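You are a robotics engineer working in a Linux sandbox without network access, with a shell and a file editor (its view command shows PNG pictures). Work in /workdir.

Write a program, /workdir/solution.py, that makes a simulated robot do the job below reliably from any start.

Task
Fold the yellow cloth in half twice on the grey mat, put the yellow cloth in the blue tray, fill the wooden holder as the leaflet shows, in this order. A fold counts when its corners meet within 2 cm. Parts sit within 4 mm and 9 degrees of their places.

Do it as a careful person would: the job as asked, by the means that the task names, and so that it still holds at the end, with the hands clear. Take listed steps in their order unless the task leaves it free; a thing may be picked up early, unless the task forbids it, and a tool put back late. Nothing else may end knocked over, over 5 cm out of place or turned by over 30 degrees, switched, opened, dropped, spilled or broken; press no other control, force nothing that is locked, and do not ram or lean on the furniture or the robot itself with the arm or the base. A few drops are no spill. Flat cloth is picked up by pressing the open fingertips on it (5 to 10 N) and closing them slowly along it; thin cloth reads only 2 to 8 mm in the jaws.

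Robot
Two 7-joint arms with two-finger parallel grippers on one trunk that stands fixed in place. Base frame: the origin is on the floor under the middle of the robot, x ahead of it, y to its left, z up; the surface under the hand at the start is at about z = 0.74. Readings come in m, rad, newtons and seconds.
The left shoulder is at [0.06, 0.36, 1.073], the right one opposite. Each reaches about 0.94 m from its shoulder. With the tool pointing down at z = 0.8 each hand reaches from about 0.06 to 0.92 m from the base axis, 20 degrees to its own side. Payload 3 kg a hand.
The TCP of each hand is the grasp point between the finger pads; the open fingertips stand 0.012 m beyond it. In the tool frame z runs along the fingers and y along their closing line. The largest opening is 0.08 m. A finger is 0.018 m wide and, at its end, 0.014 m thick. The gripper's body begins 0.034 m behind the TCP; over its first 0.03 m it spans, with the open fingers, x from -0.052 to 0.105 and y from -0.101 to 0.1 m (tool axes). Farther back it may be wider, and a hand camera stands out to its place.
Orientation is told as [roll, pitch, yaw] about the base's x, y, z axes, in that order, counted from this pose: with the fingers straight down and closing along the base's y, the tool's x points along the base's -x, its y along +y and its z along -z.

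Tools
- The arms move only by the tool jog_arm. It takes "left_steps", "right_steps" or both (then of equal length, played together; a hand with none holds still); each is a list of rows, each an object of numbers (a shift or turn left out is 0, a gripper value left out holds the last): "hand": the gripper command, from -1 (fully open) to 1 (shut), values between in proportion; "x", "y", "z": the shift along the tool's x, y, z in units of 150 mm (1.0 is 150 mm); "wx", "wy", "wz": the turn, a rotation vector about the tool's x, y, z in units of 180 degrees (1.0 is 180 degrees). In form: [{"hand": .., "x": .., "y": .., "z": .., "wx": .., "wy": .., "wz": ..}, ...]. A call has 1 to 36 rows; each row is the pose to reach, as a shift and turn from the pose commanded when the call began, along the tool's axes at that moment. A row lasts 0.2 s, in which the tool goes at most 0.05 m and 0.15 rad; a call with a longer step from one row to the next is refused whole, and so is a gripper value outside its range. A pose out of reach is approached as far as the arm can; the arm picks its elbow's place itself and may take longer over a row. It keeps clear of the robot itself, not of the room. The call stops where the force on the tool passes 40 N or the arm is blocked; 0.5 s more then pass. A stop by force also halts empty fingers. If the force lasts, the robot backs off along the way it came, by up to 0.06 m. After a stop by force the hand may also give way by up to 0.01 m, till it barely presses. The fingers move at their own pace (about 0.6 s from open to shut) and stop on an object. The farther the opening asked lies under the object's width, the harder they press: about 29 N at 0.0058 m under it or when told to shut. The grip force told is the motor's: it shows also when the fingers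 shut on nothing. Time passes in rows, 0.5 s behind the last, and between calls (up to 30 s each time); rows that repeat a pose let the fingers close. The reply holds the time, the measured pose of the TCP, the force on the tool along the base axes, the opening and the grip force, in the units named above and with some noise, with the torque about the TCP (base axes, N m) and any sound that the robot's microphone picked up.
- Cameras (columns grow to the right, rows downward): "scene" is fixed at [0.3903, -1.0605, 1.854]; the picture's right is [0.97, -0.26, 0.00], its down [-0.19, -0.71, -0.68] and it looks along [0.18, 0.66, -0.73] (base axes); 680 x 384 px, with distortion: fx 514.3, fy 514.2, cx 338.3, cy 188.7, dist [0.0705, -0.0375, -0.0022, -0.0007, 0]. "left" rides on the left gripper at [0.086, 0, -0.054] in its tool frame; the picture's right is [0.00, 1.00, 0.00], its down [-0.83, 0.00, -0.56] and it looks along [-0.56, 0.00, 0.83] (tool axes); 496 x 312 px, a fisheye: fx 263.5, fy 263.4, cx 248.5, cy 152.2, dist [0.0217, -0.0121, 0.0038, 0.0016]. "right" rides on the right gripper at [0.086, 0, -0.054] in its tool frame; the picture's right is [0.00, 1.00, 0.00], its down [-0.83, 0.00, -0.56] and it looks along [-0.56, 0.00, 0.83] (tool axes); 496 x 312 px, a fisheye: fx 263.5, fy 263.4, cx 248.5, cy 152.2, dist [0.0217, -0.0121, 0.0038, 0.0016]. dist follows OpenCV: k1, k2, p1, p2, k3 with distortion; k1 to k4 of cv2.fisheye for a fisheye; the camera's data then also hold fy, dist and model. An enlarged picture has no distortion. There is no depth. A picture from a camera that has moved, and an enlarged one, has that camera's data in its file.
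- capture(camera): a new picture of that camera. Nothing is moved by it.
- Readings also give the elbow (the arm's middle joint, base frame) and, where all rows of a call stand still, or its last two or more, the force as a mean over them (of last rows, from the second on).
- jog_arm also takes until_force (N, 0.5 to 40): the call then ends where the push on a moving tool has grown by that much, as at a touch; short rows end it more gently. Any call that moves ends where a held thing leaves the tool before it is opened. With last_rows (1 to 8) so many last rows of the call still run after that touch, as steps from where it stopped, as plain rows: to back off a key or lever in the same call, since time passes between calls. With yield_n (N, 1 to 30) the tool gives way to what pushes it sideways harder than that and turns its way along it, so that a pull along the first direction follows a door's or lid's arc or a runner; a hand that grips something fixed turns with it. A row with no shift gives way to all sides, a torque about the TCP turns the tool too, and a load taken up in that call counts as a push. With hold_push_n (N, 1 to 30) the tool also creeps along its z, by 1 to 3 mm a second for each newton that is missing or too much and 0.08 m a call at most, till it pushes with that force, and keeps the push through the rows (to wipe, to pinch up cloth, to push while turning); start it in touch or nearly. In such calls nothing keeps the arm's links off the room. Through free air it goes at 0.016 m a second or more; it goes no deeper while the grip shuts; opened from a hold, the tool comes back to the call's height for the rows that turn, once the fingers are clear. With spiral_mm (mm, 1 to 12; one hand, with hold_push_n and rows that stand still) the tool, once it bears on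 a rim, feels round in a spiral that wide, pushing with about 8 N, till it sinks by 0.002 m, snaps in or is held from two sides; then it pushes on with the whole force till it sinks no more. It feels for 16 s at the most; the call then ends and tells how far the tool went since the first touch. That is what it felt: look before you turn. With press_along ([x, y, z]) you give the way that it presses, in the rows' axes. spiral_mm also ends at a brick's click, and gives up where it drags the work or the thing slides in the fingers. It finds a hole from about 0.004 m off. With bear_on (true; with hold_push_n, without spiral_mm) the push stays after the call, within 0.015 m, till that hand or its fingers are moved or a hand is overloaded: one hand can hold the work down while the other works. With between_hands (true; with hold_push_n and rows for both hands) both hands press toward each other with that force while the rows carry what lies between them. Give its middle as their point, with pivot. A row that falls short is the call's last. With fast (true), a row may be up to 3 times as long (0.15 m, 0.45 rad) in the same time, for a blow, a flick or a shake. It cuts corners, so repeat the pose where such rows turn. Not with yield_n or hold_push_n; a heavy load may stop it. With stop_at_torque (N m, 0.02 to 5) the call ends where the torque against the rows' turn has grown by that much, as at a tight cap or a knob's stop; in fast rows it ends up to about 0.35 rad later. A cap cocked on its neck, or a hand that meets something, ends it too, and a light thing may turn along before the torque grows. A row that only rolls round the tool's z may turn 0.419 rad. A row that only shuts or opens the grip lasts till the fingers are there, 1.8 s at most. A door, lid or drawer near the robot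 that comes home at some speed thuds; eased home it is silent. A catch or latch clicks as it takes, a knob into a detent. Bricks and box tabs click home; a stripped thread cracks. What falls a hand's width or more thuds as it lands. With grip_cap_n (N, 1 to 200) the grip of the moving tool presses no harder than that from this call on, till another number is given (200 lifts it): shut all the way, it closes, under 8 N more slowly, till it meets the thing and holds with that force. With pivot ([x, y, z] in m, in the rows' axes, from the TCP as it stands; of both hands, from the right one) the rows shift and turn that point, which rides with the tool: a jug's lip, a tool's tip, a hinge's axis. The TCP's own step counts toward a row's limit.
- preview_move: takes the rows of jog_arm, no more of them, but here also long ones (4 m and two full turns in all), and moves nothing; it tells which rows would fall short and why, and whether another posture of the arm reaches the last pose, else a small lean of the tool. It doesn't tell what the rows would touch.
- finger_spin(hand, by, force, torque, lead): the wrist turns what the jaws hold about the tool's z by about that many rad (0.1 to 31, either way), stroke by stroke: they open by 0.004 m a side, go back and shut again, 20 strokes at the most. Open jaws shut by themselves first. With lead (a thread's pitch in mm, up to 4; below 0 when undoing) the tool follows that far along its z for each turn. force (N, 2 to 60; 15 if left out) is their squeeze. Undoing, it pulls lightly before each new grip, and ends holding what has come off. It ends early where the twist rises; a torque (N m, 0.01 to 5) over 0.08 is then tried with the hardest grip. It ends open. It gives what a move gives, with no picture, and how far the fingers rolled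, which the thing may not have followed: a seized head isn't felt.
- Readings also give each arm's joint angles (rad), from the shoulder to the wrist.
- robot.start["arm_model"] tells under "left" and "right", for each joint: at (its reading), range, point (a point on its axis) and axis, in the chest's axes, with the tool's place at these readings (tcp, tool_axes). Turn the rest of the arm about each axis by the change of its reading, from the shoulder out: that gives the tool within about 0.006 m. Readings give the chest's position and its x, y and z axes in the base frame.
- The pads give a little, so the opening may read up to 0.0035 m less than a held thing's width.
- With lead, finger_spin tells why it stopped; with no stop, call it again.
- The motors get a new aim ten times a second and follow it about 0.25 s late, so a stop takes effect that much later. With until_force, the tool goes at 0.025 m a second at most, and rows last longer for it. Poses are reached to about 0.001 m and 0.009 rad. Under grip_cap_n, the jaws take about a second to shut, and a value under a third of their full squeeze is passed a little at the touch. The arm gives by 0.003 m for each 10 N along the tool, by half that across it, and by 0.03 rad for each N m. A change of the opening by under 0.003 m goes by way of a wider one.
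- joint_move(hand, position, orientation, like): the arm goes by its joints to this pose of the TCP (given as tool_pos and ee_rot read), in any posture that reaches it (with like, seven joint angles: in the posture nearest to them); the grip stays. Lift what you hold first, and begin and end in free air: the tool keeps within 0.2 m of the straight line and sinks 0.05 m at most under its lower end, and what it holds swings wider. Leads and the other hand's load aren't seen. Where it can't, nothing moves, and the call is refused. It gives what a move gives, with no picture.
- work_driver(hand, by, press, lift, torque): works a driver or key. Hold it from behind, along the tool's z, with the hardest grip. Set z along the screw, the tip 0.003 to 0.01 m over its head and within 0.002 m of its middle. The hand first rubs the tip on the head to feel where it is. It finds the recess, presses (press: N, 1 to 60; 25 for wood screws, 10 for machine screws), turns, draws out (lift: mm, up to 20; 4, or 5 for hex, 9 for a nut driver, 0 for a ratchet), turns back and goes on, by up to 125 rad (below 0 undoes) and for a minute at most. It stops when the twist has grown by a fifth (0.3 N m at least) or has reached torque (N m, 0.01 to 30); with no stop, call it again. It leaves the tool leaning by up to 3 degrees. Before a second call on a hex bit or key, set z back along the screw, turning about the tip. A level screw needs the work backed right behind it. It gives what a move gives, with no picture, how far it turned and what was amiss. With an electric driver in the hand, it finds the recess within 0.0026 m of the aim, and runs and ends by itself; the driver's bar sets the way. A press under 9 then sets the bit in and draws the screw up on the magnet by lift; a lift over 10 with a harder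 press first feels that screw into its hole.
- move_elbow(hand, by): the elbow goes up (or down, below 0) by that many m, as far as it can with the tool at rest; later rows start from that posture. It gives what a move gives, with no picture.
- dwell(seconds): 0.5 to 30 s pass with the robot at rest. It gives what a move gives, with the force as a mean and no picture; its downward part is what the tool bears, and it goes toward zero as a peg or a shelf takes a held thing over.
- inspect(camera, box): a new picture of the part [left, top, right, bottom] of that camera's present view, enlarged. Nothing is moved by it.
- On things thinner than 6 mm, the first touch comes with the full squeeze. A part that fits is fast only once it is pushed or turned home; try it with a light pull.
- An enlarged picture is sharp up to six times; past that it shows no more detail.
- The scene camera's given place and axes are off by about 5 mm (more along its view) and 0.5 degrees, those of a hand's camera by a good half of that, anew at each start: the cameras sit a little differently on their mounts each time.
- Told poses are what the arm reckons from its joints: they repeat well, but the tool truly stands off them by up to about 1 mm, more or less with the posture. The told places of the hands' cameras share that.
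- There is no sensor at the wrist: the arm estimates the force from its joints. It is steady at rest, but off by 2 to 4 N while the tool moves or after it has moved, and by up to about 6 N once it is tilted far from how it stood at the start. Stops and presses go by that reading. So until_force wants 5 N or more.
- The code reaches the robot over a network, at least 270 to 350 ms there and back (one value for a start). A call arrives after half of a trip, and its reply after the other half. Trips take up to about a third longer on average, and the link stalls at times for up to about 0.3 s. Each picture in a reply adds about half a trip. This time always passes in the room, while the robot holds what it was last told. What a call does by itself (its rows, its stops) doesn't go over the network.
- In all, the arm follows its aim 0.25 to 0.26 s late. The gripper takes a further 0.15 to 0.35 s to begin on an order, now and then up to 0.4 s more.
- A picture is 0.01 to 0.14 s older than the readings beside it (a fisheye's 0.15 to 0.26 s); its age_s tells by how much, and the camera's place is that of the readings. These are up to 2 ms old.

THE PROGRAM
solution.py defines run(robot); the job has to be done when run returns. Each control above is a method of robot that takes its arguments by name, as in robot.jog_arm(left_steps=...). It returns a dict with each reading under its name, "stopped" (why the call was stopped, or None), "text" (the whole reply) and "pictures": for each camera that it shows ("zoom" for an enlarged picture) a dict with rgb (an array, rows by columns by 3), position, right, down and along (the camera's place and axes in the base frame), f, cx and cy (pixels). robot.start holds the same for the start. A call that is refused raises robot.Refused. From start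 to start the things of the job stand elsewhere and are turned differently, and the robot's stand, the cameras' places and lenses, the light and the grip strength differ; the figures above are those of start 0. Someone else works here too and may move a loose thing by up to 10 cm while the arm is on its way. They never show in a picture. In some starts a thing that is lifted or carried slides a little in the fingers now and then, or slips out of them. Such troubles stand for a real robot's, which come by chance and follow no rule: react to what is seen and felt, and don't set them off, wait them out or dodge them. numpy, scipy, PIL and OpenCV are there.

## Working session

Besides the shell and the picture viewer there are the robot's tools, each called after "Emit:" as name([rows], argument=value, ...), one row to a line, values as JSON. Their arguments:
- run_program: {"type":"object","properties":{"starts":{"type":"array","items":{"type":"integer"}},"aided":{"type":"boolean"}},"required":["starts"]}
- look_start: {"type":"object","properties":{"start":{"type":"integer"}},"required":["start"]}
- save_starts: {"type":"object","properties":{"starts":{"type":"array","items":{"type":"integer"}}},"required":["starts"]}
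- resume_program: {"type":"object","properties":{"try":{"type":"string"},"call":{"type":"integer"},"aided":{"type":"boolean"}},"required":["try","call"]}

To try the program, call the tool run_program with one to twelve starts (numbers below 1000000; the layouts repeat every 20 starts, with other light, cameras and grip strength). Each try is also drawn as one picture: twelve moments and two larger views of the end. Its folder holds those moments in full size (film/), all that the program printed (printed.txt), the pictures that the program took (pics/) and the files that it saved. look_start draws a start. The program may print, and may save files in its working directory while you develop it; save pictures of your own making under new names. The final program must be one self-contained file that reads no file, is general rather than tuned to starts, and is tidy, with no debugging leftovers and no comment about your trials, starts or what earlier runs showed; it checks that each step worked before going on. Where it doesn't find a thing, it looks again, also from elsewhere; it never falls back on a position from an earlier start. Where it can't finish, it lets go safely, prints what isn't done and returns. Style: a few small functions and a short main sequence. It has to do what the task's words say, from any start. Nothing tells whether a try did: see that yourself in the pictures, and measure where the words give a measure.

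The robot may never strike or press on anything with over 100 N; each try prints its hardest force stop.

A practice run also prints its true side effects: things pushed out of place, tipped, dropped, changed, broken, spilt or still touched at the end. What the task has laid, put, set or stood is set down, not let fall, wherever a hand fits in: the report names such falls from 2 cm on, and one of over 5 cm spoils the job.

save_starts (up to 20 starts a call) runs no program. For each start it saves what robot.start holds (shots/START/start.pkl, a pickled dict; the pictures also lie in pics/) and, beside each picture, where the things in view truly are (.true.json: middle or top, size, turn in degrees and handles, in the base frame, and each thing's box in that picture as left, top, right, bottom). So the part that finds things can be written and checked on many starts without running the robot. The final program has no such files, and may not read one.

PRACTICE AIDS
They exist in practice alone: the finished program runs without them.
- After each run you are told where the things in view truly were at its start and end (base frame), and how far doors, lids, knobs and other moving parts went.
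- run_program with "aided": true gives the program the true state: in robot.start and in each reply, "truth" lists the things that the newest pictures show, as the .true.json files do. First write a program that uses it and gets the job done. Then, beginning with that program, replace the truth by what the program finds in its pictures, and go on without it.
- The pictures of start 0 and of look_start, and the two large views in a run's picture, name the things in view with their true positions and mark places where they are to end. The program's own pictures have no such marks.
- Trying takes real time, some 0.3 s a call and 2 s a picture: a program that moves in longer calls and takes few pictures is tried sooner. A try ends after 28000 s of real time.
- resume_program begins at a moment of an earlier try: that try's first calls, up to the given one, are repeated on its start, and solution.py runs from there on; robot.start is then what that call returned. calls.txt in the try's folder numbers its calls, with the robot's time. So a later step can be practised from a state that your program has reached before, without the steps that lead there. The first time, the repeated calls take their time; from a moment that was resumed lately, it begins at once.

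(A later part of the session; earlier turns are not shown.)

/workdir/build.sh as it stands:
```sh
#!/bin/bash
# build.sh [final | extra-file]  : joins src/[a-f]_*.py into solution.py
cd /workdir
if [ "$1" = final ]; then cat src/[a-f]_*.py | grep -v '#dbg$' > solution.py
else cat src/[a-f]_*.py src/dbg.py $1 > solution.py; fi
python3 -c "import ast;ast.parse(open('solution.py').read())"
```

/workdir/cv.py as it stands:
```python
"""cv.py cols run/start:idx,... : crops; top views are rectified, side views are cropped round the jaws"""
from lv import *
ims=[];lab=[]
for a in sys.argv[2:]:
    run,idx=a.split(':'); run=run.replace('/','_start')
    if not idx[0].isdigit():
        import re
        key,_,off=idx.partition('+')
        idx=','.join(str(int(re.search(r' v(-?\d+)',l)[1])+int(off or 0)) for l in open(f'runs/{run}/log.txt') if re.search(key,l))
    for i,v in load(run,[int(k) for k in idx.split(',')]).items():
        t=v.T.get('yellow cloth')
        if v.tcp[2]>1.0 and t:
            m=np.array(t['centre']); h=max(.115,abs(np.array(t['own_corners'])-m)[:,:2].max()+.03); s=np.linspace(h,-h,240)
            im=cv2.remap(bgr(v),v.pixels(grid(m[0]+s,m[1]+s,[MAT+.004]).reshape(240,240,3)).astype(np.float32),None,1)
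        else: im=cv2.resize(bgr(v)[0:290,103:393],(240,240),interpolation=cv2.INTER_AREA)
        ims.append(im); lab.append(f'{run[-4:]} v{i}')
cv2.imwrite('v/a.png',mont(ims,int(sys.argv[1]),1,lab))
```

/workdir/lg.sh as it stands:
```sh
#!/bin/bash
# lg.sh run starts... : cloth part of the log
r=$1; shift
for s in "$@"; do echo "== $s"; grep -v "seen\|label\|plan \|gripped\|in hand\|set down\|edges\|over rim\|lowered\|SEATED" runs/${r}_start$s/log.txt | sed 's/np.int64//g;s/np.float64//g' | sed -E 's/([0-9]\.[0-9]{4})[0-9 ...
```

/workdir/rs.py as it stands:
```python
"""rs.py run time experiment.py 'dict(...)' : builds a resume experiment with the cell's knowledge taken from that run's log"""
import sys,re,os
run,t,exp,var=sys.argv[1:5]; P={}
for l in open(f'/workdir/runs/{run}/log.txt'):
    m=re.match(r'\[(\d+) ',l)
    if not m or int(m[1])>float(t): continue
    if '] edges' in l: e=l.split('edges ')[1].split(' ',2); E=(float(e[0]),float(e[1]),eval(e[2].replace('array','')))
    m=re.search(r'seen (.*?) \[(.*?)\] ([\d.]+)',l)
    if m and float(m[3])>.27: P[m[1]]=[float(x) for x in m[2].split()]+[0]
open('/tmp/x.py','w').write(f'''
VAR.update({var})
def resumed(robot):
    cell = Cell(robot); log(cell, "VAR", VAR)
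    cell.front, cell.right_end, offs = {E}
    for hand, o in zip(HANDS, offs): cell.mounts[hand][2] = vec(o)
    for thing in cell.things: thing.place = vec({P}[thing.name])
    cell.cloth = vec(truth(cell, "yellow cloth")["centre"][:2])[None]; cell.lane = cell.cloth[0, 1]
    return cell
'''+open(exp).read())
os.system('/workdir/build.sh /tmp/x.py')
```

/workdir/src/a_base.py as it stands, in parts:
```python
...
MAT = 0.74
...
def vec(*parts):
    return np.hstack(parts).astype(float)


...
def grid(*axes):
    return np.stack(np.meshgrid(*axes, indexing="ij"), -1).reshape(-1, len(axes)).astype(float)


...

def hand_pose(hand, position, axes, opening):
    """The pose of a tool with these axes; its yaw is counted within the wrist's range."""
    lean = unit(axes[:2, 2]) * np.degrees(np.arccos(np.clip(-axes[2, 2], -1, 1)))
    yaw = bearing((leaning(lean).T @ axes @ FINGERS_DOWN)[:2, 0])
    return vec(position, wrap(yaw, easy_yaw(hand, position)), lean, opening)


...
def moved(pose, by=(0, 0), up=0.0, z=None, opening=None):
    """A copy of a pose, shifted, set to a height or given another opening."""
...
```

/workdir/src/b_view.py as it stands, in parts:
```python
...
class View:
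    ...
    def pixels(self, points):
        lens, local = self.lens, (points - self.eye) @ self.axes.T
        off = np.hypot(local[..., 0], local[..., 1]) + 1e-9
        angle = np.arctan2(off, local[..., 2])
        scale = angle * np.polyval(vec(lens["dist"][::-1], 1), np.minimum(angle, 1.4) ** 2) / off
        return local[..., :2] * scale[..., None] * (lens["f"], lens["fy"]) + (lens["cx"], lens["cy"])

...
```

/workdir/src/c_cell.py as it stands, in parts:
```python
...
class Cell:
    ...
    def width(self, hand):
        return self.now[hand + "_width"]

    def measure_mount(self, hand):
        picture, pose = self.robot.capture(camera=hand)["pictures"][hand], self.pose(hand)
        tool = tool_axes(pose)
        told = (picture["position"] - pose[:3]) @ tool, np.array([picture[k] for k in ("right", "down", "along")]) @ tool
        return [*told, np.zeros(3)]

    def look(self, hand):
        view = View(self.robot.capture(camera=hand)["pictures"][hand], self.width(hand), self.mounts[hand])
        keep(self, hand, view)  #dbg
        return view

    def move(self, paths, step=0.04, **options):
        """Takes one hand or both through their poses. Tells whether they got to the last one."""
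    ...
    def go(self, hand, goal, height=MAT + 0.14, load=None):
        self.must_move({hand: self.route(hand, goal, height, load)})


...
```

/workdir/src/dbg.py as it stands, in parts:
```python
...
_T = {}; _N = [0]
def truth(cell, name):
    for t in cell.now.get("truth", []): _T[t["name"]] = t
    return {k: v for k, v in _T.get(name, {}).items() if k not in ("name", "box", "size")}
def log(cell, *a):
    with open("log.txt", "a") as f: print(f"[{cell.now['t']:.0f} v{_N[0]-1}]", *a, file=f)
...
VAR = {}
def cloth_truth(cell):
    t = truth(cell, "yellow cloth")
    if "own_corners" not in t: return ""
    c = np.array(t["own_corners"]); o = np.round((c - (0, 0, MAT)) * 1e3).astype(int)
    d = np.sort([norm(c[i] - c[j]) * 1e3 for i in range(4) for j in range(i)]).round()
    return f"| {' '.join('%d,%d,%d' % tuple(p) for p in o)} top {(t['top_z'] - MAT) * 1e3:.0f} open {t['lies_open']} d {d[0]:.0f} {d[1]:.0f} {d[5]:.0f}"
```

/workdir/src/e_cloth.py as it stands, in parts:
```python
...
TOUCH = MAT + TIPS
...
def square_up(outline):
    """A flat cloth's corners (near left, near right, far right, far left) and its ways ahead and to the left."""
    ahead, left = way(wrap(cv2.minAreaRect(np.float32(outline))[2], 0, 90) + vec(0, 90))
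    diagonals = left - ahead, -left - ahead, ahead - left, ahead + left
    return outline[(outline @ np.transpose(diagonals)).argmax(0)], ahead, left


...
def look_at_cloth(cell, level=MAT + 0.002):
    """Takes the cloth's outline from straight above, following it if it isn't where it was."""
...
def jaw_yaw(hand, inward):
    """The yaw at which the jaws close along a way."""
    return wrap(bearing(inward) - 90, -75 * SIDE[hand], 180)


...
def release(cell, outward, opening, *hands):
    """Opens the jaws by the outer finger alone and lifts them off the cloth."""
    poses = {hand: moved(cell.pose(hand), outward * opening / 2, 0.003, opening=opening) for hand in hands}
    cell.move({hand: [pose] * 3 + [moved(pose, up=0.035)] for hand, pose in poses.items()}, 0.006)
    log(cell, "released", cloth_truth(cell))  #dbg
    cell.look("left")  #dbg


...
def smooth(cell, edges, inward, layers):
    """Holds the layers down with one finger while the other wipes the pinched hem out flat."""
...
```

```bash
cd /workdir && ls -d runs/023* && W=150 ./lg.sh 023 2082 2087 2102 2107 | grep -v "touch\|drawn\|hem\|span"
```

```text
runs/023_start2070
runs/023_start2076
runs/023_start2079
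runs/023_start2082
runs/023_start2084
runs/023_start2087
runs/023_start2102
runs/023_start2107
== 2082
[1 v-1] VAR {'inset': 0.035, 'iron': 4.0, 'off': 0.03}
[24 v6] LOOK [0.197 0.235] 0.0302 | 789,141,5 832,84,1 676,83,1 699,249,2 top 59 open 0.34 d 72 127 212
[92 v13] LOOK [0.199 0.233] 0.0302 | 789,141,5 832,84,1 676,83,1 699,249,2 top 59 open 0.34 d 72 127 212
[110 v14] PINCH left 0.0032 | 789,140,5 832,84,1 676,83,1 711,211,21 top 58 open 0.32 d 71 107 177
[127 v15] PINCH right 0.0023 | 784,146,6 835,90,1 678,92,17 697,239,26 top 61 open 0.33 d 76 119 205
[159 v17] released | 600,219,1 611,-73,6 837,2,16 845,207,10 top 37 open 0.88 d 205 238 365
[165 v19] LOOK [0.278 0.295] 0.0736 | 600,219,1 611,-73,6 837,2,16 845,207,10 top 37 open 0.88 d 205 238 365
[170 v20] edge off -0.0059 0.0009
[180 v20] PINCH left 0.0029 | 629,216,14 610,-71,6 835,0,17 842,209,9 top 37 open 0.84 d 209 213 364
[183 v21] edge off -0.0050 2.0416e-17
[194 v21] PINCH right 0.0027 | 629,216,13 639,-70,15 842,-57,25 842,209,9 top 34 open 0.83 d 204 213 346
[220 v29] laid | 637,247,8 635,-41,9 606,-42,1 618,239,11 top 24 open 0.51 d 21 30 291
[224 v30] released | 626,247,6 624,-40,4 607,-42,3 618,239,11 top 21 open 0.51 d 12 17 290
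[230 v31] pinned [(0.7554), (0.7558)] [1.0, 0.0]
[235 v31] smoothed | 630,247,4 629,-36,3 605,-43,3 613,240,10 top 16 open 0.5 d 19 25 291
[241 v33] LOOK [0.308 0.152] 0.0435 | 630,247,4 629,-36,3 605,-43,3 613,240,10 top 16 open 0.5 d 19 25 291
[241 v33] corners [ 0.622   0.251   0.6085 -0.043 ] [ 0.61   -0.0445]
[245 v34] edge off 0.0020 -0.0133
[255 v34] PINCH left 0.0034 | 625,217,19 628,-34,3 605,-42,3 614,217,18 top 34 open 0.47 d 11 24 260
[261 v34] laid | 626,-12,15 631,-33,2 605,-42,2 615,-7,15 top 60 open 0.22 d 12 25 39
[265 v35] released | 641,-63,31 630,-36,2 605,-45,2 626,-42,31 top 34 open 0.24 d 26 27 50
[271 v36] pinned [(0.7573)] [0.7]
[276 v36] smoothed | 626,-85,8 632,-35,2 605,-48,3 627,-71,12 top 28 open 0.26 d 15 30 51
[280 v38] LOOK [0.153 0.166] 0.0222 | 626,-85,8 632,-35,2 605,-48,3 627,-71,12 top 28 open 0.26 d 15 30 51
[290 v38] pushed 0.1793 | 597,-97,9 594,-46,3 570,-62,1 592,-82,13 top 26 open 0.25 d 16 29 51
[293 v39] LOOK [0.154 0.169] 0.0223 | 597,-97,9 594,-46,3 570,-62,1 592,-82,13 top 26 open 0.25 d 16 29 51
[301 v39] pushed 0.1343 | 595,-97,9 592,-46,3 568,-63,-2 590,-82,13 top 26 open 0.26 d 16 30 51
[304 v40] LOOK [0.155 0.169] 0.0222 | 595,-97,9 592,-46,3 568,-63,-2 590,-82,13 top 26 open 0.26 d 16 30 51
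[318 v41] CLAMP 0.0084 | 590,-97,12 589,-46,1 567,-62,4 583,-80,18 top 26 open 0.26 d 19 27 52
[324 v41] lifted | 682,-98,179 676,-47,172 666,-62,192 679,-81,187 top 203 open 0.12 d 19 24 52
[338 v41] laid | 779,353,19 751,393,7 749,374,25 764,365,29 top 46 open 0.2 d 18 22 50
[343 v42] released | 770,347,17 750,393,7 729,370,10 756,360,22 top 40 open 0.21 d 20 31 51
[348 v44] LOOK [0.181 0.128] 0.0186 | 770,347,17 750,393,7 729,370,10 756,360,22 top 40 open 0.21 d 20 31 51
== 2087
[1 v-1] VAR {'inset': 0.05, 'iron': 2.0, 'off': 0.0}
[21 v6] LOOK [0.154 0.242] 0.0254 | 720,129,3 766,77,1 625,44,1 611,206,2 top 59 open 0.29 d 69 127 202
[24 v7] LOOK [0.154 0.242] 0.0253 | 720,129,3 766,77,1 625,44,1 611,206,2 top 59 open 0.29 d 69 127 202
[39 v8] PINCH left 0.0023 | 720,129,4 766,77,1 625,44,1 629,172,23 top 59 open 0.27 d 69 102 168
[55 v9] PINCH right 0.0078 | 708,143,1 783,85,8 654,72,19 609,238,26 top 52 open 0.34 d 91 95 232
[82 v11] released | 578,289,1 591,0,12 865,2,16 856,275,21 top 21 open 0.97 d 273 274 406
[87 v13] LOOK [0.3   0.297] 0.0856 | 578,289,1 591,0,12 865,2,16 856,275,21 top 21 open 0.97 d 273 274 406
[92 v14] edge off -0.0020 0.0010
[101 v14] PINCH left 0.0025 | 606,287,15 590,3,12 865,2,16 854,276,21 top 35 open 0.94 d 248 274 385
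[104 v15] edge off -0.0058 0.0021
[112 v15] PINCH right 0.0028 | 605,287,16 616,2,18 865,2,16 854,276,21 top 35 open 0.92 d 249 249 386
[134 v21] laid | 584,286,8 584,-3,9 558,-7,1 567,277,9 top 23 open 0.5 d 19 27 294
[138 v22] released | 573,286,8 568,-1,3 556,-7,1 567,277,9 top 22 open 0.5 d 11 14 294
[144 v23] pinned [(0.7556), (0.7554)] [-0.9, 2.1]
[149 v23] smoothed | 569,286,3 570,0,3 550,-5,1 559,282,6 top 16 open 0.49 d 11 21 292
[154 v25] LOOK [0.31 0.15] 0.0425 | 569,286,3 570,0,3 550,-5,1 559,282,6 top 16 open 0.49 d 11 21 292
[154 v25] corners [ 0.5605  0.29    0.55   -0.001 ] [ 0.553 -0.007]
[158 v26] edge off 0.0019 -0.0010
[166 v26] PINCH left 0.0057 | 576,281,27 570,3,3 550,-3,1 574,279,20 top 37 open 0.46 d 8 21 286
[172 v26] laid | 569,44,34 570,3,3 550,-3,1 578,39,31 top 44 open 0.23 d 11 21 60
[176 v27] released | 556,-17,28 570,3,2 550,-3,1 563,-3,33 top 33 open 0.25 d 16 21 36
[182 v28] pinned [(0.7577)] [0.5]
[187 v28] smoothed | 539,-25,7 572,2,2 551,-6,1 551,-13,15 top 27 open 0.26 d 16 19 43
[190 v30] LOOK [0.16  0.155] 0.0233 | 539,-25,7 572,2,2 551,-6,1 551,-13,15 top 27 open 0.26 d 16 19 43
[199 v30] pushed 0.1674 | 508,-30,5 540,-1,3 520,-10,-1 519,-17,14 top 26 open 0.26 d 17 19 43
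[202 v31] LOOK [0.157 0.162] 0.0235 | 508,-30,5 540,-1,3 520,-10,-1 519,-17,14 top 26 open 0.26 d 17 19 43
[210 v31] pushed 0.1325 | 508,-30,5 540,-1,3 520,-10,-1 519,-17,13 top 26 open 0.26 d 16 19 43
[213 v32] LOOK [0.156 0.162] 0.0236 | 508,-30,5 540,-1,3 520,-10,-1 519,-17,13 top 26 open 0.26 d 16 19 43
[221 v32] pushed 0.1329 | 508,-30,5 540,-1,3 520,-10,-1 519,-17,14 top 26 open 0.26 d 17 19 43
[224 v33] LOOK [0.157 0.16 ] 0.0235 | 508,-30,5 540,-1,3 520,-10,-1 519,-17,14 top 26 open 0.26 d 17 19 43
[238 v34] SHORT [[-0.005, 0.001, -0.007, -0.555, -1.395, -0.103]] [] {'left': array([  0.5128,   0.0478,   0.7457, -90.    ,  50.    ,   0.    ,   0. 
[238 v34] CLAMP 0.0051 | 505,-30,7 538,-1,3 518,-11,1 518,-17,22 top 26 open 0.26 d 22 22 44
[244 v34] SHORT [[0.0, 0.0, 0.01, 0.383, 1.296, 0.312]] [] {'left': array([  0.616 ,   0.0478,   0.942 , -90.    ,  30.    ,   0.    ,   0.    ])}
[244 v34] TROUBLE a hand did not get to where it was sent
== 2102
[1 v-1] VAR {'inset': 0.05, 'iron': 2.0, 'off': 0.0}
[22 v6] LOOK [0.198 0.233] 0.0302 | 789,141,5 832,84,1 676,83,1 699,249,2 top 59 open 0.34 d 72 127 212
[86 v13] LOOK [0.198 0.233] 0.0302 | 789,141,5 832,84,1 676,83,1 699,249,2 top 59 open 0.34 d 72 127 212
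[104 v14] PINCH left 0.0029 | 789,141,5 832,84,1 676,83,1 712,210,17 top 59 open 0.32 d 72 104 175
[121 v15] PINCH right 0.0025 | 782,144,1 845,91,6 677,92,17 696,231,23 top 66 open 0.31 d 82 118 205
[146 v17] released | 597,209,1 608,-81,8 844,-66,28 848,199,3 top 28 open 0.88 d 237 251 371
[152 v19] LOOK [0.265 0.293] 0.0723 | 597,209,1 608,-81,8 844,-66,28 848,199,3 top 28 open 0.88 d 237 251 371
[157 v20] edge off -0.0103 -0.0029
[166 v20] PINCH left 0.0025 | 625,205,14 607,-80,8 843,-67,26 844,201,3 top 35 open 0.85 d 219 237 368
[168 v21] edge off -0.0018 0.0046
[178 v21] PINCH right 0.0029 | 626,205,14 636,-79,17 842,-68,25 844,201,3 top 35 open 0.82 d 206 218 349
[203 v27] laid | 632,240,7 636,-50,8 607,-51,1 608,235,1 top 24 open 0.49 d 25 30 292
[206 v28] released | 614,239,5 621,-49,3 606,-51,1 607,237,1 top 20 open 0.49 d 8 15 290
[212 v29] pinned [(0.7552), (0.7566)] [1.5, -0.5]
[217 v29] smoothed | 614,238,3 629,-46,3 605,-52,1 606,238,1 top 16 open 0.47 d 8 25 290
[222 v31] LOOK [0.152 0.309] 0.0429 | 614,238,3 629,-46,3 605,-52,1 606,238,1 top 16 open 0.47 d 8 25 290
[222 v31] corners [ 0.607   0.236   0.6085 -0.055 ] [ 0.6101 -0.0579]
[226 v32] edge off -0.0033 -0.0009
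[235 v32] PINCH left 0.0072 | 626,230,30 630,-46,3 605,-52,1 630,231,8 top 39 open 0.45 d 22 26 284
[241 v32] laid | 596,-17,32 632,-46,3 605,-52,1 621,-2,14 top 44 open 0.25 d 28 34 55
[244 v33] released | 597,-54,25 631,-46,2 605,-52,1 623,-36,33 top 33 open 0.26 d 25 27 42
[250 v34] pinned [(0.7577)] [2.4]
[255 v34] smoothed | 598,-66,10 635,-51,2 608,-59,1 615,-58,24 top 24 open 0.27 d 15 23 41
[258 v36] LOOK [0.158 0.156] 0.0232 | 598,-66,10 635,-51,2 608,-59,1 615,-58,24 top 24 open 0.27 d 15 23 41
[268 v36] pushed 0.1778 | 549,-65,-2 587,-51,4 566,-59,-12 562,-58,20 top 20 open 0.25 d 21 26 41
[271 v37] LOOK [0.157 0.155] 0.023 | 549,-65,-2 587,-51,4 566,-59,-12 562,-58,20 top 20 open 0.25 d 21 26 41
[285 v38] CLAMP 0.0076 | 548,-68,4 587,-53,3 560,-58,-5 567,-53,32 top 32 open 0.26 d 18 29 42
[290 v38] lifted | 653,-69,202 662,-39,156 626,-22,172 692,-47,203 top 218 open 0.12 d 43 45 77
[304 v38] laid | 738,319,20 773,347,6 743,326,9 785,346,39 top 49 open 0.23 d 14 35 57
[309 v39] released | 739,309,15 769,346,7 742,325,5 750,329,39 top 39 open 0.26 d 19 33 48
[314 v41] LOOK [0.157 0.157] 0.0227 | 739,309,15 769,346,7 742,325,5 750,329,39 top 39 open 0.26 d 19 33 48
== 2107
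[1 v-1] VAR {'inset': 0.05, 'iron': 2.0, 'off': 0.03}
[21 v6] LOOK [0.153 0.241] 0.0252 | 720,129,3 766,77,1 625,44,1 611,206,2 top 59 open 0.29 d 69 127 202
[23 v7] LOOK [0.154 0.24 ] 0.0252 | 720,129,3 766,77,1 625,44,1 611,206,2 top 59 open 0.29 d 69 127 202
[38 v8] PINCH left 0.0026 | 720,129,3 766,77,1 625,44,1 631,174,23 top 59 open 0.27 d 69 102 168
[52 v9] PINCH right 0.0029 | 708,141,1 783,83,7 648,72,22 609,235,27 top 52 open 0.34 d 94 95 232
[74 v11] released | 571,290,1 580,0,12 831,-3,6 815,274,19 top 23 open 0.9 d 245 251 392
[80 v13] LOOK [0.274 0.302] 0.0772 | 571,290,1 580,0,12 831,-3,6 815,274,19 top 23 open 0.9 d 245 251 392
[84 v14] edge off -0.0009 -0.0009
[93 v14] PINCH left 0.0027 | 599,285,25 579,6,12 831,-3,6 815,274,19 top 36 open 0.86 d 216 252 370
[96 v15] edge off -0.0040 0.0040
[106 v15] PINCH right 0.0029 | 599,284,25 607,16,43 828,-3,6 815,274,19 top 43 open 0.84 d 216 225 368
[127 v21] laid | 586,273,18 590,2,33 560,-17,3 567,267,10 top 33 open 0.52 d 21 46 292
[131 v22] released | 566,274,16 574,9,27 558,-17,3 567,267,10 top 27 open 0.52 d 9 39 291
[136 v23] pinned [(0.7561), (0.7562)] [2.3, 3.3]
[141 v23] smoothed | 560,278,11 560,5,19 553,-15,3 564,272,8 top 19 open 0.51 d 8 27 293
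[146 v25] LOOK [0.3   0.149] 0.0433 | 560,278,11 560,5,19 553,-15,3 564,272,8 top 19 open 0.51 d 8 27 293
[146 v25] corners [ 0.5615  0.2795  0.554  -0.0145] [ 0.5545 -0.0155]
[149 v26] edge off -0.0019 -1.8040e-17
[158 v26] PINCH left 0.0066 | 566,265,38 560,9,19 553,-12,3 574,269,25 top 38 open 0.48 d 16 27 283
[164 v26] laid | 565,24,39 558,7,17 553,-12,2 575,31,31 top 39 open 0.26 d 15 25 56
[167 v27] released | 558,-17,23 557,5,16 553,-12,2 569,-4,30 top 30 open 0.27 d 18 21 33
[173 v28] pinned [(0.7583)] [2.5]
[177 v28] smoothed | 557,-24,8 557,-2,8 555,-17,2 564,-17,18 top 21 open 0.26 d 9 14 22
[181 v30] LOOK [0.153 0.153] 0.0226 | 557,-24,8 557,-2,8 555,-17,2 564,-17,18 top 21 open 0.26 d 9 14 22
[190 v30] pushed 0.1815 | 509,-30,-11 507,-8,-13 525,-24,-24 507,-23,-2 top 15 open 0.26 d 12 19 28
[193 v31] LOOK [0.153 0.154] 0.022 | 509,-30,-11 507,-8,-13 525,-24,-24 507,-23,-2 top 15 open 0.26 d 12 19 28
[206 v32] CLAMP 0.0043 | 496,-26,18 502,-2,12 526,-22,-31 506,-18,25 top 26 open 0.25 d 15 21 60
[210 v32] lifted | 606,-28,215 608,-3,207 517,0,11 622,-16,219 top 219 open 0.14 d 20 23 234
[221 v32] laid | 761,409,42 772,431,32 792,399,5 777,412,42 top 64 open 0.2 d 16 22 49
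[224 v33] released | 739,425,17 756,441,15 792,399,5 749,428,25 top 63 open 0.22 d 13 18 60
[231 v35] LOOK [0.132 0.189] 0.0207 | 739,425,17 756,441,15 792,399,5 749,428,25 top 63 open 0.22 d 13 18 60
```

```bash
cd /workdir && W=170 ./lg.sh 023 2070 2079 2076 2084 | grep -v "drawn\|span"
```

```text
== 2070
[1 v-1] VAR {'inset': 0.05, 'iron': 4.0, 'off': 0.03}
[21 v6] LOOK [0.227 0.185] 0.0271 | 543,35,1 598,2,1 456,-66,1 435,106,1 top 56 open 0.31 d 64 129 193
[60 v10] LOOK [0.226 0.184] 0.0271 | 543,35,1 598,2,1 456,-66,1 435,106,1 top 56 open 0.31 d 64 129 193
[71 v11] touch 0.7535 [1.0, 2.0, -0.3] [0.4, 0.482, 0.148, 2.456, -0.281, 0.19, -1.684]
[76 v11] PINCH left 0.0027 | 543,35,1 598,2,1 456,-66,1 457,73,25 top 55 open 0.29 d 64 97 160
[87 v12] touch 0.7533 [1.6, 0.7, 0.5] [-2.059, -0.574, 2.784, 2.306, 0.654, 0.33, -2.63]
[91 v12] PINCH right 0.0082 | 529,41,1 629,13,10 484,-60,16 435,108,28 top 68 open 0.32 d 104 112 217
[128 v24] released | 538,324,10 361,206,-38 576,204,1 668,219,15 top 62 open 0.48 d 94 126 312
[133 v26] LOOK [0.308 0.19 ] 0.0428 | 538,324,10 361,206,-38 576,204,1 668,219,15 top 62 open 0.48 d 94 126 312
[139 v27] STOP stopped in row 5 (left hand): the force on the tool passed its limit at 42 N (the readings are from after the stop); the commanded pose is now the measured
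[139 v27] TROUBLE a hand did not get to where it was sent
== 2079
[1 v-1] VAR {'inset': 0.05, 'iron': 4.0, 'off': 0.0}
[21 v6] LOOK [0.215 0.199] 0.0269 | 673,147,1 726,101,1 581,62,1 579,250,2 top 59 open 0.31 d 70 125 209
[59 v10] LOOK [0.215 0.199] 0.0269 | 673,147,1 726,101,1 581,62,1 579,250,2 top 59 open 0.31 d 70 125 209
[72 v11] touch 0.7536 [-1.0, 0.4, 2.0] [-0.08, 0.604, 0.264, 2.208, -0.37, 0.346, -2.14]
[77 v11] PINCH left 0.0023 | 673,146,1 726,101,1 581,62,1 598,216,24 top 59 open 0.29 d 70 105 174
[88 v12] touch 0.7537 [1.5, 0.5, -0.5] [0.307, 0.918, 0.41, 1.63, -0.504, 0.67, -1.696]
[92 v12] PINCH right 0.0019 | 661,149,1 727,100,1 611,68,27 579,236,27 top 58 open 0.31 d 82 99 203
[125 v20] released | 529,291,1 504,4,10 795,-28,7 810,248,10 top 10 open 0.99 d 276 284 415
[130 v22] LOOK [0.299 0.301] 0.0866 | 529,291,1 504,4,10 795,-28,7 810,248,10 top 10 open 0.99 d 276 284 415
[135 v23] edge off 0.0013 0.0091
[140 v23] touch 0.7532 [0.5, 0.0, 0.6] [0.056, 0.506, 0.113, 2.395, -0.253, 0.22, -1.265]
[145 v23] PINCH left 0.0017 | 545,282,11 504,8,9 795,-28,7 808,250,10 top 19 open 0.95 d 265 277 398
[148 v24] edge off -0.0010 0.0030
[153 v24] touch 0.7537 [1.4, 0.3, -1.0] [0.419, 0.702, 0.26, 1.995, -0.436, 0.478, -0.471]
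[158 v24] PINCH right 0.0029 | 546,282,14 533,5,20 791,-31,5 808,249,10 top 33 open 0.92 d 261 264 398
[176 v32] hem [ 0.523   0.239   0.5425 -0.0475]
[176 v32] hem [ 0.5101  0.2448  0.5391 -0.0484]
[182 v32] laid | 532,251,2 565,-40,12 536,-48,1 527,234,9 top 23 open 0.51 d 19 32 299
[186 v33] released | 520,253,9 543,-36,9 536,-48,1 518,236,10 top 20 open 0.51 d 16 17 302
[192 v34] pinned [(0.7563), (0.7567)] [3.3, 0.5]
[197 v34] smoothed | 523,254,7 547,-33,2 534,-47,1 522,238,9 top 16 open 0.51 d 16 19 301
[202 v36] LOOK [0.149 0.31 ] 0.0441 | 523,254,7 547,-33,2 534,-47,1 522,238,9 top 16 open 0.51 d 16 19 301
[202 v36] corners [ 0.523   0.2525  0.5365 -0.049 ] [ 0.5336 -0.0506]
[205 v37] edge off -0.0010 -0.0049
[210 v37] touch 0.7539 [-1.1, -0.7, 2.6] [-0.072, 0.569, 0.243, 2.271, -0.326, 0.321, 0.49]
[214 v37] PINCH left 0.0027 | 529,234,17 547,-32,3 533,-46,1 525,232,9 top 35 open 0.48 d 9 20 280
[220 v37] laid | 537,-18,14 547,-32,2 533,-46,1 504,175,4 top 39 open 0.33 d 20 21 223
[224 v38] released | 555,-50,15 547,-32,2 533,-46,1 502,170,2 top 37 open 0.33 d 20 24 227
[229 v39] pinned [(0.7584)] [2.0]
[234 v39] smoothed | 554,-51,12 547,-28,2 533,-46,1 501,172,2 top 36 open 0.34 d 23 24 229
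[238 v41] LOOK [0.16  0.257] 0.0301 | 554,-51,12 547,-28,2 533,-46,1 501,172,2 top 36 open 0.34 d 23 24 229
[248 v41] STOP stopped in row 3 (left hand): the force on the tool passed its limit at 40 N (the readings are from after the stop); the commanded pose is now the measured
[248 v41] pushed 0.1914 | 551,-53,11 541,-31,2 529,-50,1 485,174,5 top 42 open 0.3 d 22 24 236
[250 v42] LOOK [0.151 0.142] 0.0163 | 650,38,4 566,19,7 561,-3,1 592,102,1 top 111 open 0.19 d 23 86 109
[254 v43] LOOK [0.148 0.143] 0.0158 | 650,38,4 566,19,7 561,-3,1 592,102,1 top 111 open 0.19 d 23 86 109
[264 v43] pushed 0.2039 | 618,31,8 540,14,8 538,-8,1 565,101,1 top 86 open 0.17 d 23 80 112
[267 v44] LOOK [0.141 0.142] 0.0147 | 618,30,8 540,14,8 538,-8,1 565,101,1 top 86 open 0.17 d 23 80 112
[270 v45] LOOK [0.14  0.148] 0.0148 | 618,30,8 540,14,8 538,-8,1 565,101,1 top 86 open 0.17 d 23 80 112
[278 v45] pushed 0.1430 | 618,31,9 540,14,7 538,-8,1 561,99,1 top 85 open 0.18 d 23 80 109
[281 v46] LOOK [0.142 0.148] 0.0153 | 618,31,9 540,14,7 538,-8,1 561,99,1 top 85 open 0.18 d 23 80 109
[290 v46] pushed 0.1471 | 618,31,9 540,14,7 538,-8,1 561,99,1 top 84 open 0.18 d 23 80 109
== 2076
[1 v-1] VAR {'inset': 0.035, 'iron': 2.0, 'off': 0.03}
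[21 v6] LOOK [0.22  0.184] 0.0253 | 604,8,1 661,-28,1 534,-109,1 497,73,2 top 53 open 0.29 d 67 125 193
[60 v10] LOOK [0.22  0.184] 0.0253 | 604,8,1 661,-28,1 534,-109,1 497,73,2 top 53 open 0.29 d 67 125 193
[71 v11] touch 0.754 [-1.0, 0.2, 3.6] [0.304, 0.595, 0.239, 2.22, -0.375, 0.335, -1.583]
[75 v11] PINCH left 0.0039 | 604,8,1 661,-28,1 535,-110,1 520,42,28 top 52 open 0.27 d 67 95 160
[94 v14] touch 0.7535 [1.4, 0.9, 0.1] [0.333, 0.614, 0.316, 2.208, -0.489, 0.356, -1.803]
[100 v14] SHORT [[0.004, 0.001, 0.01, -0.725, 0.34, 1.479]] [] {'right': array([  0.4735,   0.014 ,   0.7735, 163.6365,  -7.197 ,   3.885 ,   0.    ])}
[100 v14] PINCH right 0.0029 | 601,13,1 662,-27,3 464,14,11 513,138,36 top 55 open 0.3 d 73 136 225
[106 v14] SHORT [[0.01, 0.018, 0.007, 0.687, -0.663, -1.987], [-0.005, -0.002, -0.008, 0.671, 0.062, -0.47]] [] {'left': array([  0.548,   0.125,   1.1  , -90.   ,   0.  
[134 v22] released | 464,144,1 497,-145,10 722,-97,39 709,151,11 top 43 open 0.88 d 232 245 364
[139 v24] LOOK [0.272 0.298] 0.0766 | 464,144,1 497,-145,10 722,-97,39 709,151,11 top 43 open 0.88 d 232 245 364
[144 v25] edge off 7.7429e-17 -0.0009
[149 v25] touch 0.7531 [1.0, 0.5, 2.7] [0.253, 0.503, 0.19, 2.41, -0.476, 0.234, -0.586]
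[153 v25] PINCH left 0.0026 | 492,142,16 495,-142,10 762,-92,36 705,152,11 top 36 open 0.86 d 213 252 361
[156 v26] edge off -0.0007 0.0027
[160 v26] touch 0.7534 [1.6, 0.4, -0.1] [0.209, 0.536, 0.215, 2.342, -0.456, 0.271, -0.84]
[164 v26] PINCH right 0.0026 | 492,143,16 523,-141,17 763,-94,35 705,152,11 top 35 open 0.83 d 213 245 361
[180 v32] hem [ 0.4655  0.1655  0.461  -0.1045]
[180 v32] hem [ 0.4616  0.1766  0.4616 -0.1159]
[185 v32] laid | 490,175,6 490,-113,8 461,-110,1 470,166,10 top 22 open 0.5 d 22 30 288
[189 v33] released | 486,175,5 481,-112,7 461,-110,1 469,166,10 top 20 open 0.5 d 20 21 287
[195 v34] pinned [(0.7554), (0.7554)] [2.3, -0.5]
[200 v34] smoothed | 481,174,4 482,-112,3 460,-114,1 463,170,8 top 17 open 0.5 d 19 22 289
[205 v36] LOOK [0.309 0.152] 0.0437 | 481,174,4 482,-112,3 460,-114,1 463,170,8 top 17 open 0.5 d 19 22 289
[205 v36] corners [ 0.4625  0.1715  0.4595 -0.115 ] [ 0.4595 -0.1225]
[209 v37] edge off -0.0039 -0.0006
[213 v37] touch 0.7535 [-0.4, -0.3, 3.3] [-0.105, 0.548, 0.408, 2.388, -0.661, 0.295, 0.888]
[217 v37] PINCH left 0.0039 | 481,151,26 482,-111,3 461,-113,1 468,150,30 top 44 open 0.46 d 14 21 266
[223 v37] laid | 466,-94,27 483,-111,3 461,-114,1 464,-94,25 top 43 open 0.26 d 3 22 34
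[227 v38] released | 468,-127,18 483,-112,3 461,-114,1 458,-101,33 top 34 open 0.26 d 22 23 41
[232 v39] pinned [(0.758)] [2.8]
[237 v39] smoothed | 463,-136,10 487,-114,3 463,-119,1 450,-112,14 top 35 open 0.26 d 19 20 39
[240 v41] LOOK [0.159 0.162] 0.0232 | 463,-136,10 487,-114,3 463,-119,1 450,-112,14 top 35 open 0.26 d 19 20 39
[250 v41] pushed 0.1755 | 438,-143,10 460,-119,3 437,-125,1 423,-119,12 top 34 open 0.27 d 19 20 38
[253 v42] LOOK [0.159 0.164] 0.0231 | 438,-143,10 460,-119,3 437,-125,1 423,-119,12 top 34 open 0.27 d 19 20 38
[261 v42] pushed 0.1409 | 437,-145,10 458,-120,3 435,-127,1 421,-122,13 top 34 open 0.26 d 19 20 38
[264 v43] LOOK [0.159 0.164] 0.0231 | 437,-145,10 458,-120,3 435,-127,1 421,-122,13 top 34 open 0.26 d 19 20 38
[271 v43] pushed 0.1355 | 437,-146,10 458,-120,3 435,-128,1 421,-123,13 top 34 open 0.26 d 19 20 38
[274 v44] LOOK [0.159 0.164] 0.0232 | 437,-146,10 458,-120,3 435,-128,1 421,-123,13 top 34 open 0.26 d 19 20 38
[282 v44] pushed 0.1341 | 437,-146,10 458,-120,3 435,-128,1 421,-123,13 top 34 open 0.26 d 19 20 38
== 2084
[1 v-1] VAR {'inset': 0.05, 'iron': 4.0, 'off': 0.0}
[21 v6] LOOK [0.212 0.2  ] 0.0275 | 798,121,3 859,69,1 714,2,1 701,204,1 top 60 open 0.32 d 80 128 208
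[60 v10] LOOK [0.192 0.2  ] 0.0246 | 798,121,3 859,69,1 714,2,1 701,204,1 top 60 open 0.32 d 80 128 208
[72 v11] touch 0.7541 [0.0, 0.2, 2.2] [-0.093, 0.892, 0.38, 1.665, -0.456, 0.656, -2.04]
[77 v11] PINCH left 0.0027 | 799,123,3 859,69,1 714,2,1 720,171,25 top 58 open 0.3 d 81 95 174
[87 v12] touch 0.754 [-0.6, 3.7, 1.9] [0.204, 1.236, 0.52, 1.044, -0.583, 0.967, -1.803]
[93 v12] PINCH right 0.0023 | 787,134,1 864,73,11 746,35,16 701,190,28 top 66 open 0.31 d 99 106 201
[116 v14] released | 612,283,5 606,-5,8 855,-19,4 852,258,10 top 17 open 0.9 d 241 249 388
[122 v16] LOOK [0.306 0.271] 0.0776 | 612,283,5 606,-5,8 855,-19,4 852,258,10 top 17 open 0.9 d 241 249 388
[127 v17] edge off -0.0007 -0.0001
[131 v17] touch 0.7546 [-0.9, 1.2, 1.9] [-0.028, 0.641, 0.178, 2.103, -0.284, 0.393, -1.234]
[136 v17] PINCH left 0.0027 | 639,279,15 606,-3,8 854,-19,4 850,259,10 top 34 open 0.87 d 212 249 368
[139 v18] edge off -0.0028 0.0020
[143 v18] touch 0.7538 [-0.9, 2.8, 2.1] [0.248, 0.885, 0.379, 1.679, -0.517, 0.648, -0.627]
[148 v18] PINCH right 0.0029 | 639,279,15 631,-5,18 853,-19,4 850,259,10 top 34 open 0.84 d 212 223 367
[163 v24] hem [ 0.61   0.257  0.61  -0.028]
[163 v24] hem [ 0.604   0.2652  0.6055 -0.028 ]
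[169 v24] laid | 629,264,4 633,-25,11 605,-28,2 612,253,10 top 23 open 0.51 d 21 30 293
[173 v25] released | 620,263,3 619,-23,6 604,-28,1 610,254,10 top 19 open 0.51 d 15 17 291
[178 v26] pinned [(0.7571), (0.7567)] [0.4, 1.0]
[183 v26] smoothed | 627,264,4 629,-20,3 602,-29,1 608,255,10 top 16 open 0.51 d 22 29 294
[189 v28] LOOK [0.147 0.303] 0.0433 | 627,264,4 629,-20,3 602,-29,1 608,255,10 top 16 open 0.51 d 22 29 294
[189 v28] corners [ 0.619   0.2675  0.6025 -0.028 ] [ 0.6025 -0.0325]
[192 v29] edge off 0.0009 -0.0136
[197 v29] touch 0.7549 [-0.2, 0.8, 2.4] [0.026, 0.698, 0.138, 1.97, -0.126, 0.476, 0.246]
[202 v29] PINCH left 0.0032 | 643,247,35 628,-16,3 602,-25,1 625,247,21 top 47 open 0.47 d 23 28 277
[208 v29] laid | 640,11,30 630,-16,2 601,-25,1 631,22,19 top 40 open 0.25 d 18 30 60
[212 v30] released | 616,-44,24 629,-17,2 601,-25,1 632,2,31 top 34 open 0.26 d 29 33 51
[217 v31] pinned [(0.7598)] [1.5]
[222 v31] smoothed | 614,-49,7 632,-15,3 602,-26,1 634,13,27 top 34 open 0.25 d 27 32 68
[226 v33] LOOK [0.168 0.155] 0.0224 | 614,-49,7 632,-15,3 602,-26,1 634,13,27 top 34 open 0.25 d 27 32 68
[235 v33] pushed 0.1770 | 608,-65,8 618,-28,3 591,-45,1 614,-2,28 top 37 open 0.26 d 27 32 66
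[238 v34] LOOK [0.153 0.171] 0.0222 | 608,-65,8 618,-28,3 591,-45,1 614,-2,28 top 37 open 0.26 d 27 32 66
[246 v34] pushed 0.1459 | 609,-65,8 619,-28,2 591,-46,1 614,-2,28 top 37 open 0.26 d 27 33 66
[249 v35] LOOK [0.154 0.171] 0.022 | 609,-65,8 619,-28,2 591,-46,1 614,-2,28 top 37 open 0.26 d 27 33 66
[257 v35] pushed 0.1448 | 610,-65,8 619,-28,2 592,-46,1 614,-2,28 top 37 open 0.25 d 27 32 66
[260 v36] LOOK [0.155 0.172] 0.0218 | 610,-65,8 619,-28,2 592,-46,1 614,-2,28 top 37 open 0.25 d 27 32 66
[269 v36] pushed 0.1439 | 611,-65,8 619,-28,2 592,-47,1 613,-2,28 top 39 open 0.25 d 27 33 66
```

```bash
cd /workdir && python3 cv.py 6 023/2082:33,35,36,37,38,44 023/2087:25,27,28,29,30,33 023/2102:31,33,34,35,36,41 023/2107:25,27,28,29,30,35
```

```text
(no output)
```

View /workdir/v/a.png

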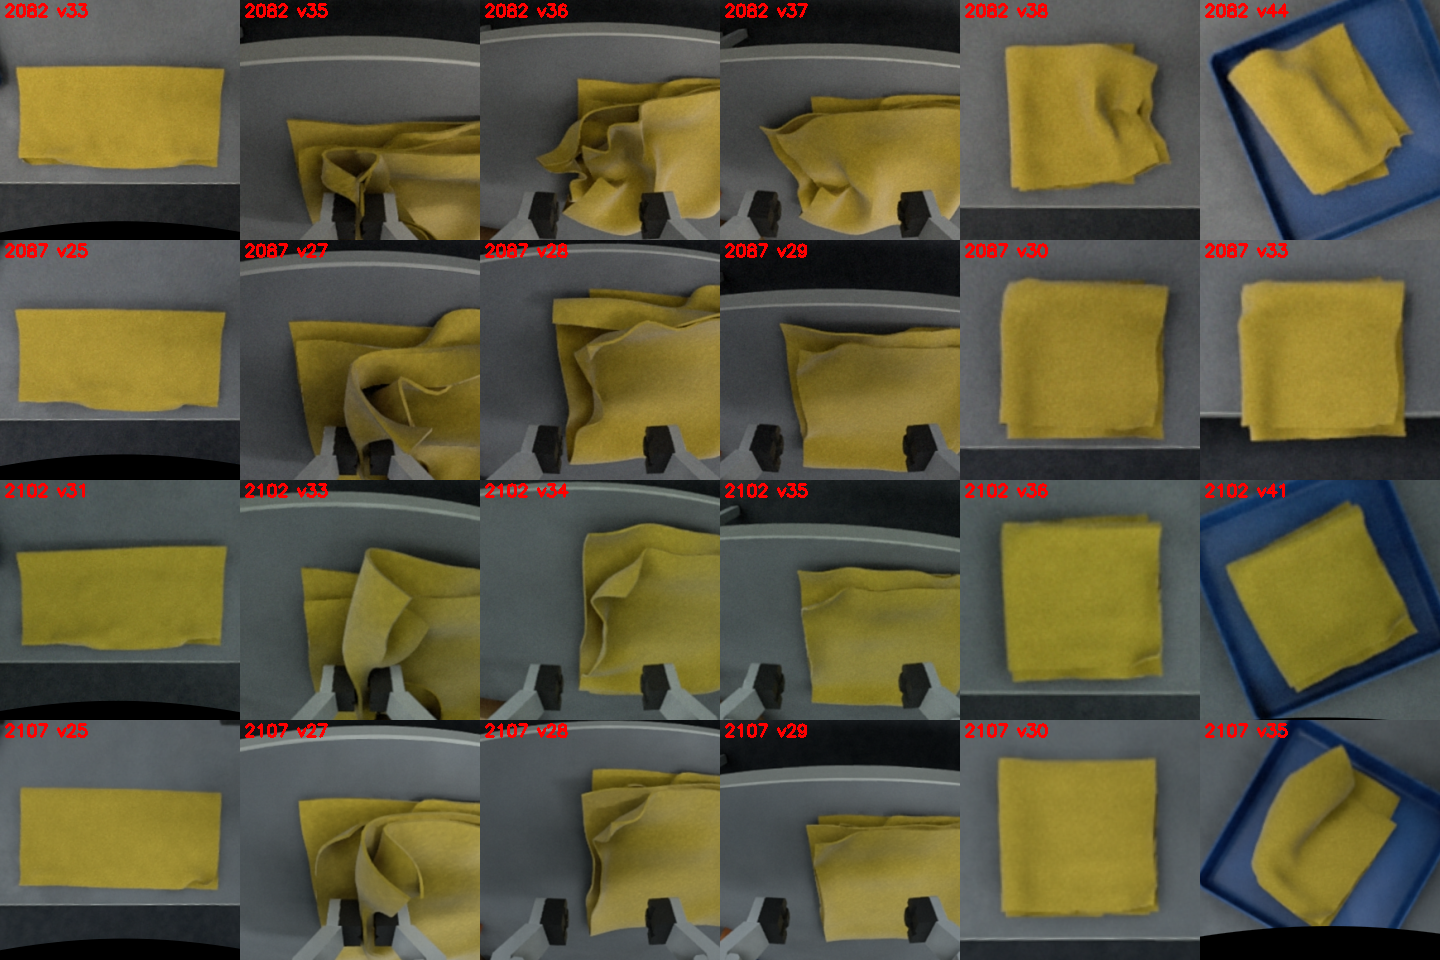

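```bash
cd /workdir
cat >> src/dbg.py <<'E'
_P = []
def peek(cell, centre=None, size=0.2, label=""):
    if "scene" not in _T: _T["scene"] = cell.robot.capture(camera="scene")["pictures"]["scene"]
    s = _T["scene"]; c = vec(truth(cell, "yellow cloth")["centre"] if centre is None else centre)
    l = np.array([s[k] for k in ("right", "down", "along")]) @ (c - s["position"]); u, v, h = s["cx"] + s["f"] * l[0] / l[2], s["cy"] + s["f"] * l[1] / l[2], s["f"] * size / l[2]
    im = cell.robot.inspect(camera="scene", box=[int(u - h), int(v - h * .8), int(u + h), int(v + h * .8)])["pictures"]["zoom"]["rgb"]
    show(im, label)
def show(im, label=""):
    h, w = im.shape[:2]; k = min(w, int(h * 1.25)); im = cv2.resize(np.ascontiguousarray(im[:, (w - k) // 2:(w + k) // 2, ::-1]), (300, 240), interpolation=cv2.INTER_AREA)
    cv2.putText(im, label, (2, 14), 0, .5, (0, 0, 255), 1); _P.append(im); p = _P + [im * 0] * (-len(_P) % 4)
    cv2.imwrite("peek.png", np.vstack([np.hstack(p[i:i + 4]) for i in range(0, len(p), 4)]))
def top(cell, label="top"):
    v = cell.look("left"); t = truth(cell, "yellow cloth"); m = vec(t["centre"]); h = max(.11, abs(np.array(t["own_corners"]) - m)[:, :2].max() + .02)
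    show(cv2.remap(v.lens["rgb"], v.pixels(grid(m[0] + np.linspace(h, -h, 240), m[1] + np.linspace(h, -h, 300) * 1.25, [MAT + .004]).reshape(240, 300, 3)).astype(np.float32), None, 1), label)
E
cat > x4.py <<'E'

def pleat(cell, hand, spot, along, opening, force):
    pose = vec(spot, TOUCH, jaw_yaw(hand, along), 0, 0, opening)
    cell.go(hand, moved(pose, up=0.025))
    cell.move({hand: [moved(pose, up=-0.01)]}, 0.003, until_force=6)
    shut = moved(pose, z=cell.pose(hand)[2], opening=0)
    log(cell, "touch", shut[2], cell.now[hand + "_ft_force"])
    cell.move({hand: [moved(shut, opening=opening)] * 4 + [shut] * 3}, 0.002, hold_push_n=force)
    log(cell, "PLEAT", cell.width(hand), cell.pose(hand)[2], cell.now[hand + "_ft_force"], cloth_truth(cell))

def run(robot):
    cell = resumed(robot)
    look_at_cloth(cell); top(cell)
    corners, ahead, left = square_up(cell.cloth)
    mid = corners.mean(0) + ahead * VAR["ahead"]
    pleat(cell, "left", mid, left, VAR["w"], VAR["f"]); peek(cell)
    p = cell.pose("left")
    cell.move({"left": [moved(p, up=.06)]}, .015); log(cell, "up", cell.width("left"), cloth_truth(cell)); peek(cell)
    cell.move({"left": [moved(p, up=.17)]}, .015); log(cell, "up", cell.width("left"), cloth_truth(cell)); peek(cell)
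    cell.move({"left": [moved(p, -left * .1, up=.17)]}, .015)
    cell.move({"left": [vec(p[:2] + left * a, TOUCH + h, p[3], -left * l, 0) for a, h, l in ((-.1, .15, 0), (-.05, .115, 5), (.02, .06, 15), (.09, .008, 20))]}, .012)
    log(cell, "laid", cell.width("left"), cloth_truth(cell)); peek(cell)
    release(cell, left, .04, "left")
    cell.cloth = vec(truth(cell, "yellow cloth")["centre"][:2])[None]
    look_at_cloth(cell); top(cell); peek(cell)
E
python3 rs.py 023_start2087 138 x4.py 'dict(ahead=-.01,w=.08,f=9)'; grep -n "13[3-9]\.\|14[0-3]\." runs/023_start2087/calls.txt | cut -c1-120
```

```text
67:67 134.4 s jog_arm
68:68 134.8 s capture
69:69 138.3 s jog_arm
70:70 138.6 s capture
71:71 141.3 s jog_arm
72:72 143.9 s jog_arm
```

Emit:
resume_program(try="023_start2087", call=70, aided=true)

```text
start 2087: the program ran to its end; ended at 188 s after 25 calls; force stops 0; side effects: none; picture: runs/024_start2087/film.png
truly, at the start (base frame, m): yellow cloth middle [0.714, 0.106, 0.758], its own corners [[0.72, 0.129, 0.743], [0.766, 0.077, 0.741], [0.625, 0.044, 0.741], [0.611, 0.206, 0.742]], 29% lying open; grey mat top [0.88, 0.045, 0.74], turned -90.0 degrees; cloth tray top [0.828, 0.415, 0.744], turned -122.0 degrees; finger cot jar middle [0.589, -0.444, 0.769], turned 74.0 degrees; cleaner bottle middle [0.813, -0.14, 0.79], turned 68.0 degrees; oil bottle middle [0.731, -0.443, 0.787], turned 56.0 degrees; dusting brush middle [0.674, -0.264, 0.787], turned -123.0 degrees; deburring stone middle [0.719, -0.153, 0.777], turned -35.0 degrees; blue tray middle [0.828, 0.415, 0.754], turned -122.0 degrees; wooden holder middle [0.805, -0.285, 0.754], turned -90.0 degrees
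truly, at the end (base frame, m): yellow cloth middle [0.626, 0.174, 0.751], its own corners [[0.581, 0.167, 0.741], [0.56, 0.116, 0.742], [0.581, 0.111, 0.741], [0.61, 0.084, 0.749]], 23% lying open; grey mat top [0.88, 0.045, 0.74], turned -90.0 degrees; cloth tray top [0.835, 0.419, 0.744], turned -119.0 degrees; finger cot jar middle [0.589, -0.444, 0.769], turned 74.0 degrees; cleaner bottle middle [0.813, -0.14, 0.79], turned 68.0 degrees; oil bottle middle [0.731, -0.443, 0.787], turned 56.0 degrees; dusting brush middle [0.674, -0.264, 0.787], turned -123.0 degrees; deburring stone middle [0.719, -0.153, 0.777], turned -35.0 degrees; wooden holder middle [0.805, -0.285, 0.754], turned -90.0 degrees; blue tray middle [0.835, 0.419, 0.754], turned -119.0 degrees
```

```bash
cd /workdir && cat > last.sh <<'E'
#!/bin/bash
d=$(ls -d /workdir/runs/*/ | tail -1); echo $d; cp $d/peek.png /workdir/v/a.png 2>/dev/null
grep -v "seen\|VAR" $d/log.txt | sed 's/np.int64//g;s/np.float64//g' | sed -E 's/([0-9]\.[0-9]{4})[0-9]+/\1/g' | cut -c1-${W:-170}
E
chmod +x last.sh; ./last.sh
```

```text
/workdir/runs/024_start2087/
[146 v0] LOOK [0.305 0.151] 0.0435 | 573,286,8 568,-1,3 556,-7,1 567,277,9 top 22 open 0.5 d 11 14 294
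[153 v1] touch 0.7546 [0.5, 1.3, -0.1]
[163 v1] PLEAT 0.0041 0.7542 [0.4, -1.6, 9.0] | 555,242,3 567,30,4 555,23,1 569,269,9 top 30 open 0.4 d 14 31 247
[168 v1] up 0.0039 | 529,187,0 563,51,6 556,46,1 568,262,9 top 77 open 0.36 d 10 85 216
[170 v1] up 0.0039 | 543,154,94 601,86,59 569,123,50 606,142,21 top 191 open 0.11 d 50 51 97
[179 v1] laid 0.0039 | 581,167,1 560,119,3 580,112,1 610,85,9 top 40 open 0.21 d 21 41 87
[183 v1] released | 581,167,1 560,116,2 581,111,1 610,84,9 top 41 open 0.23 d 22 40 88
[186 v3] LOOK [0.167 0.149] 0.0204 | 581,167,1 560,116,2 581,111,1 610,84,9 top 41 open 0.23 d 22 40 88
```

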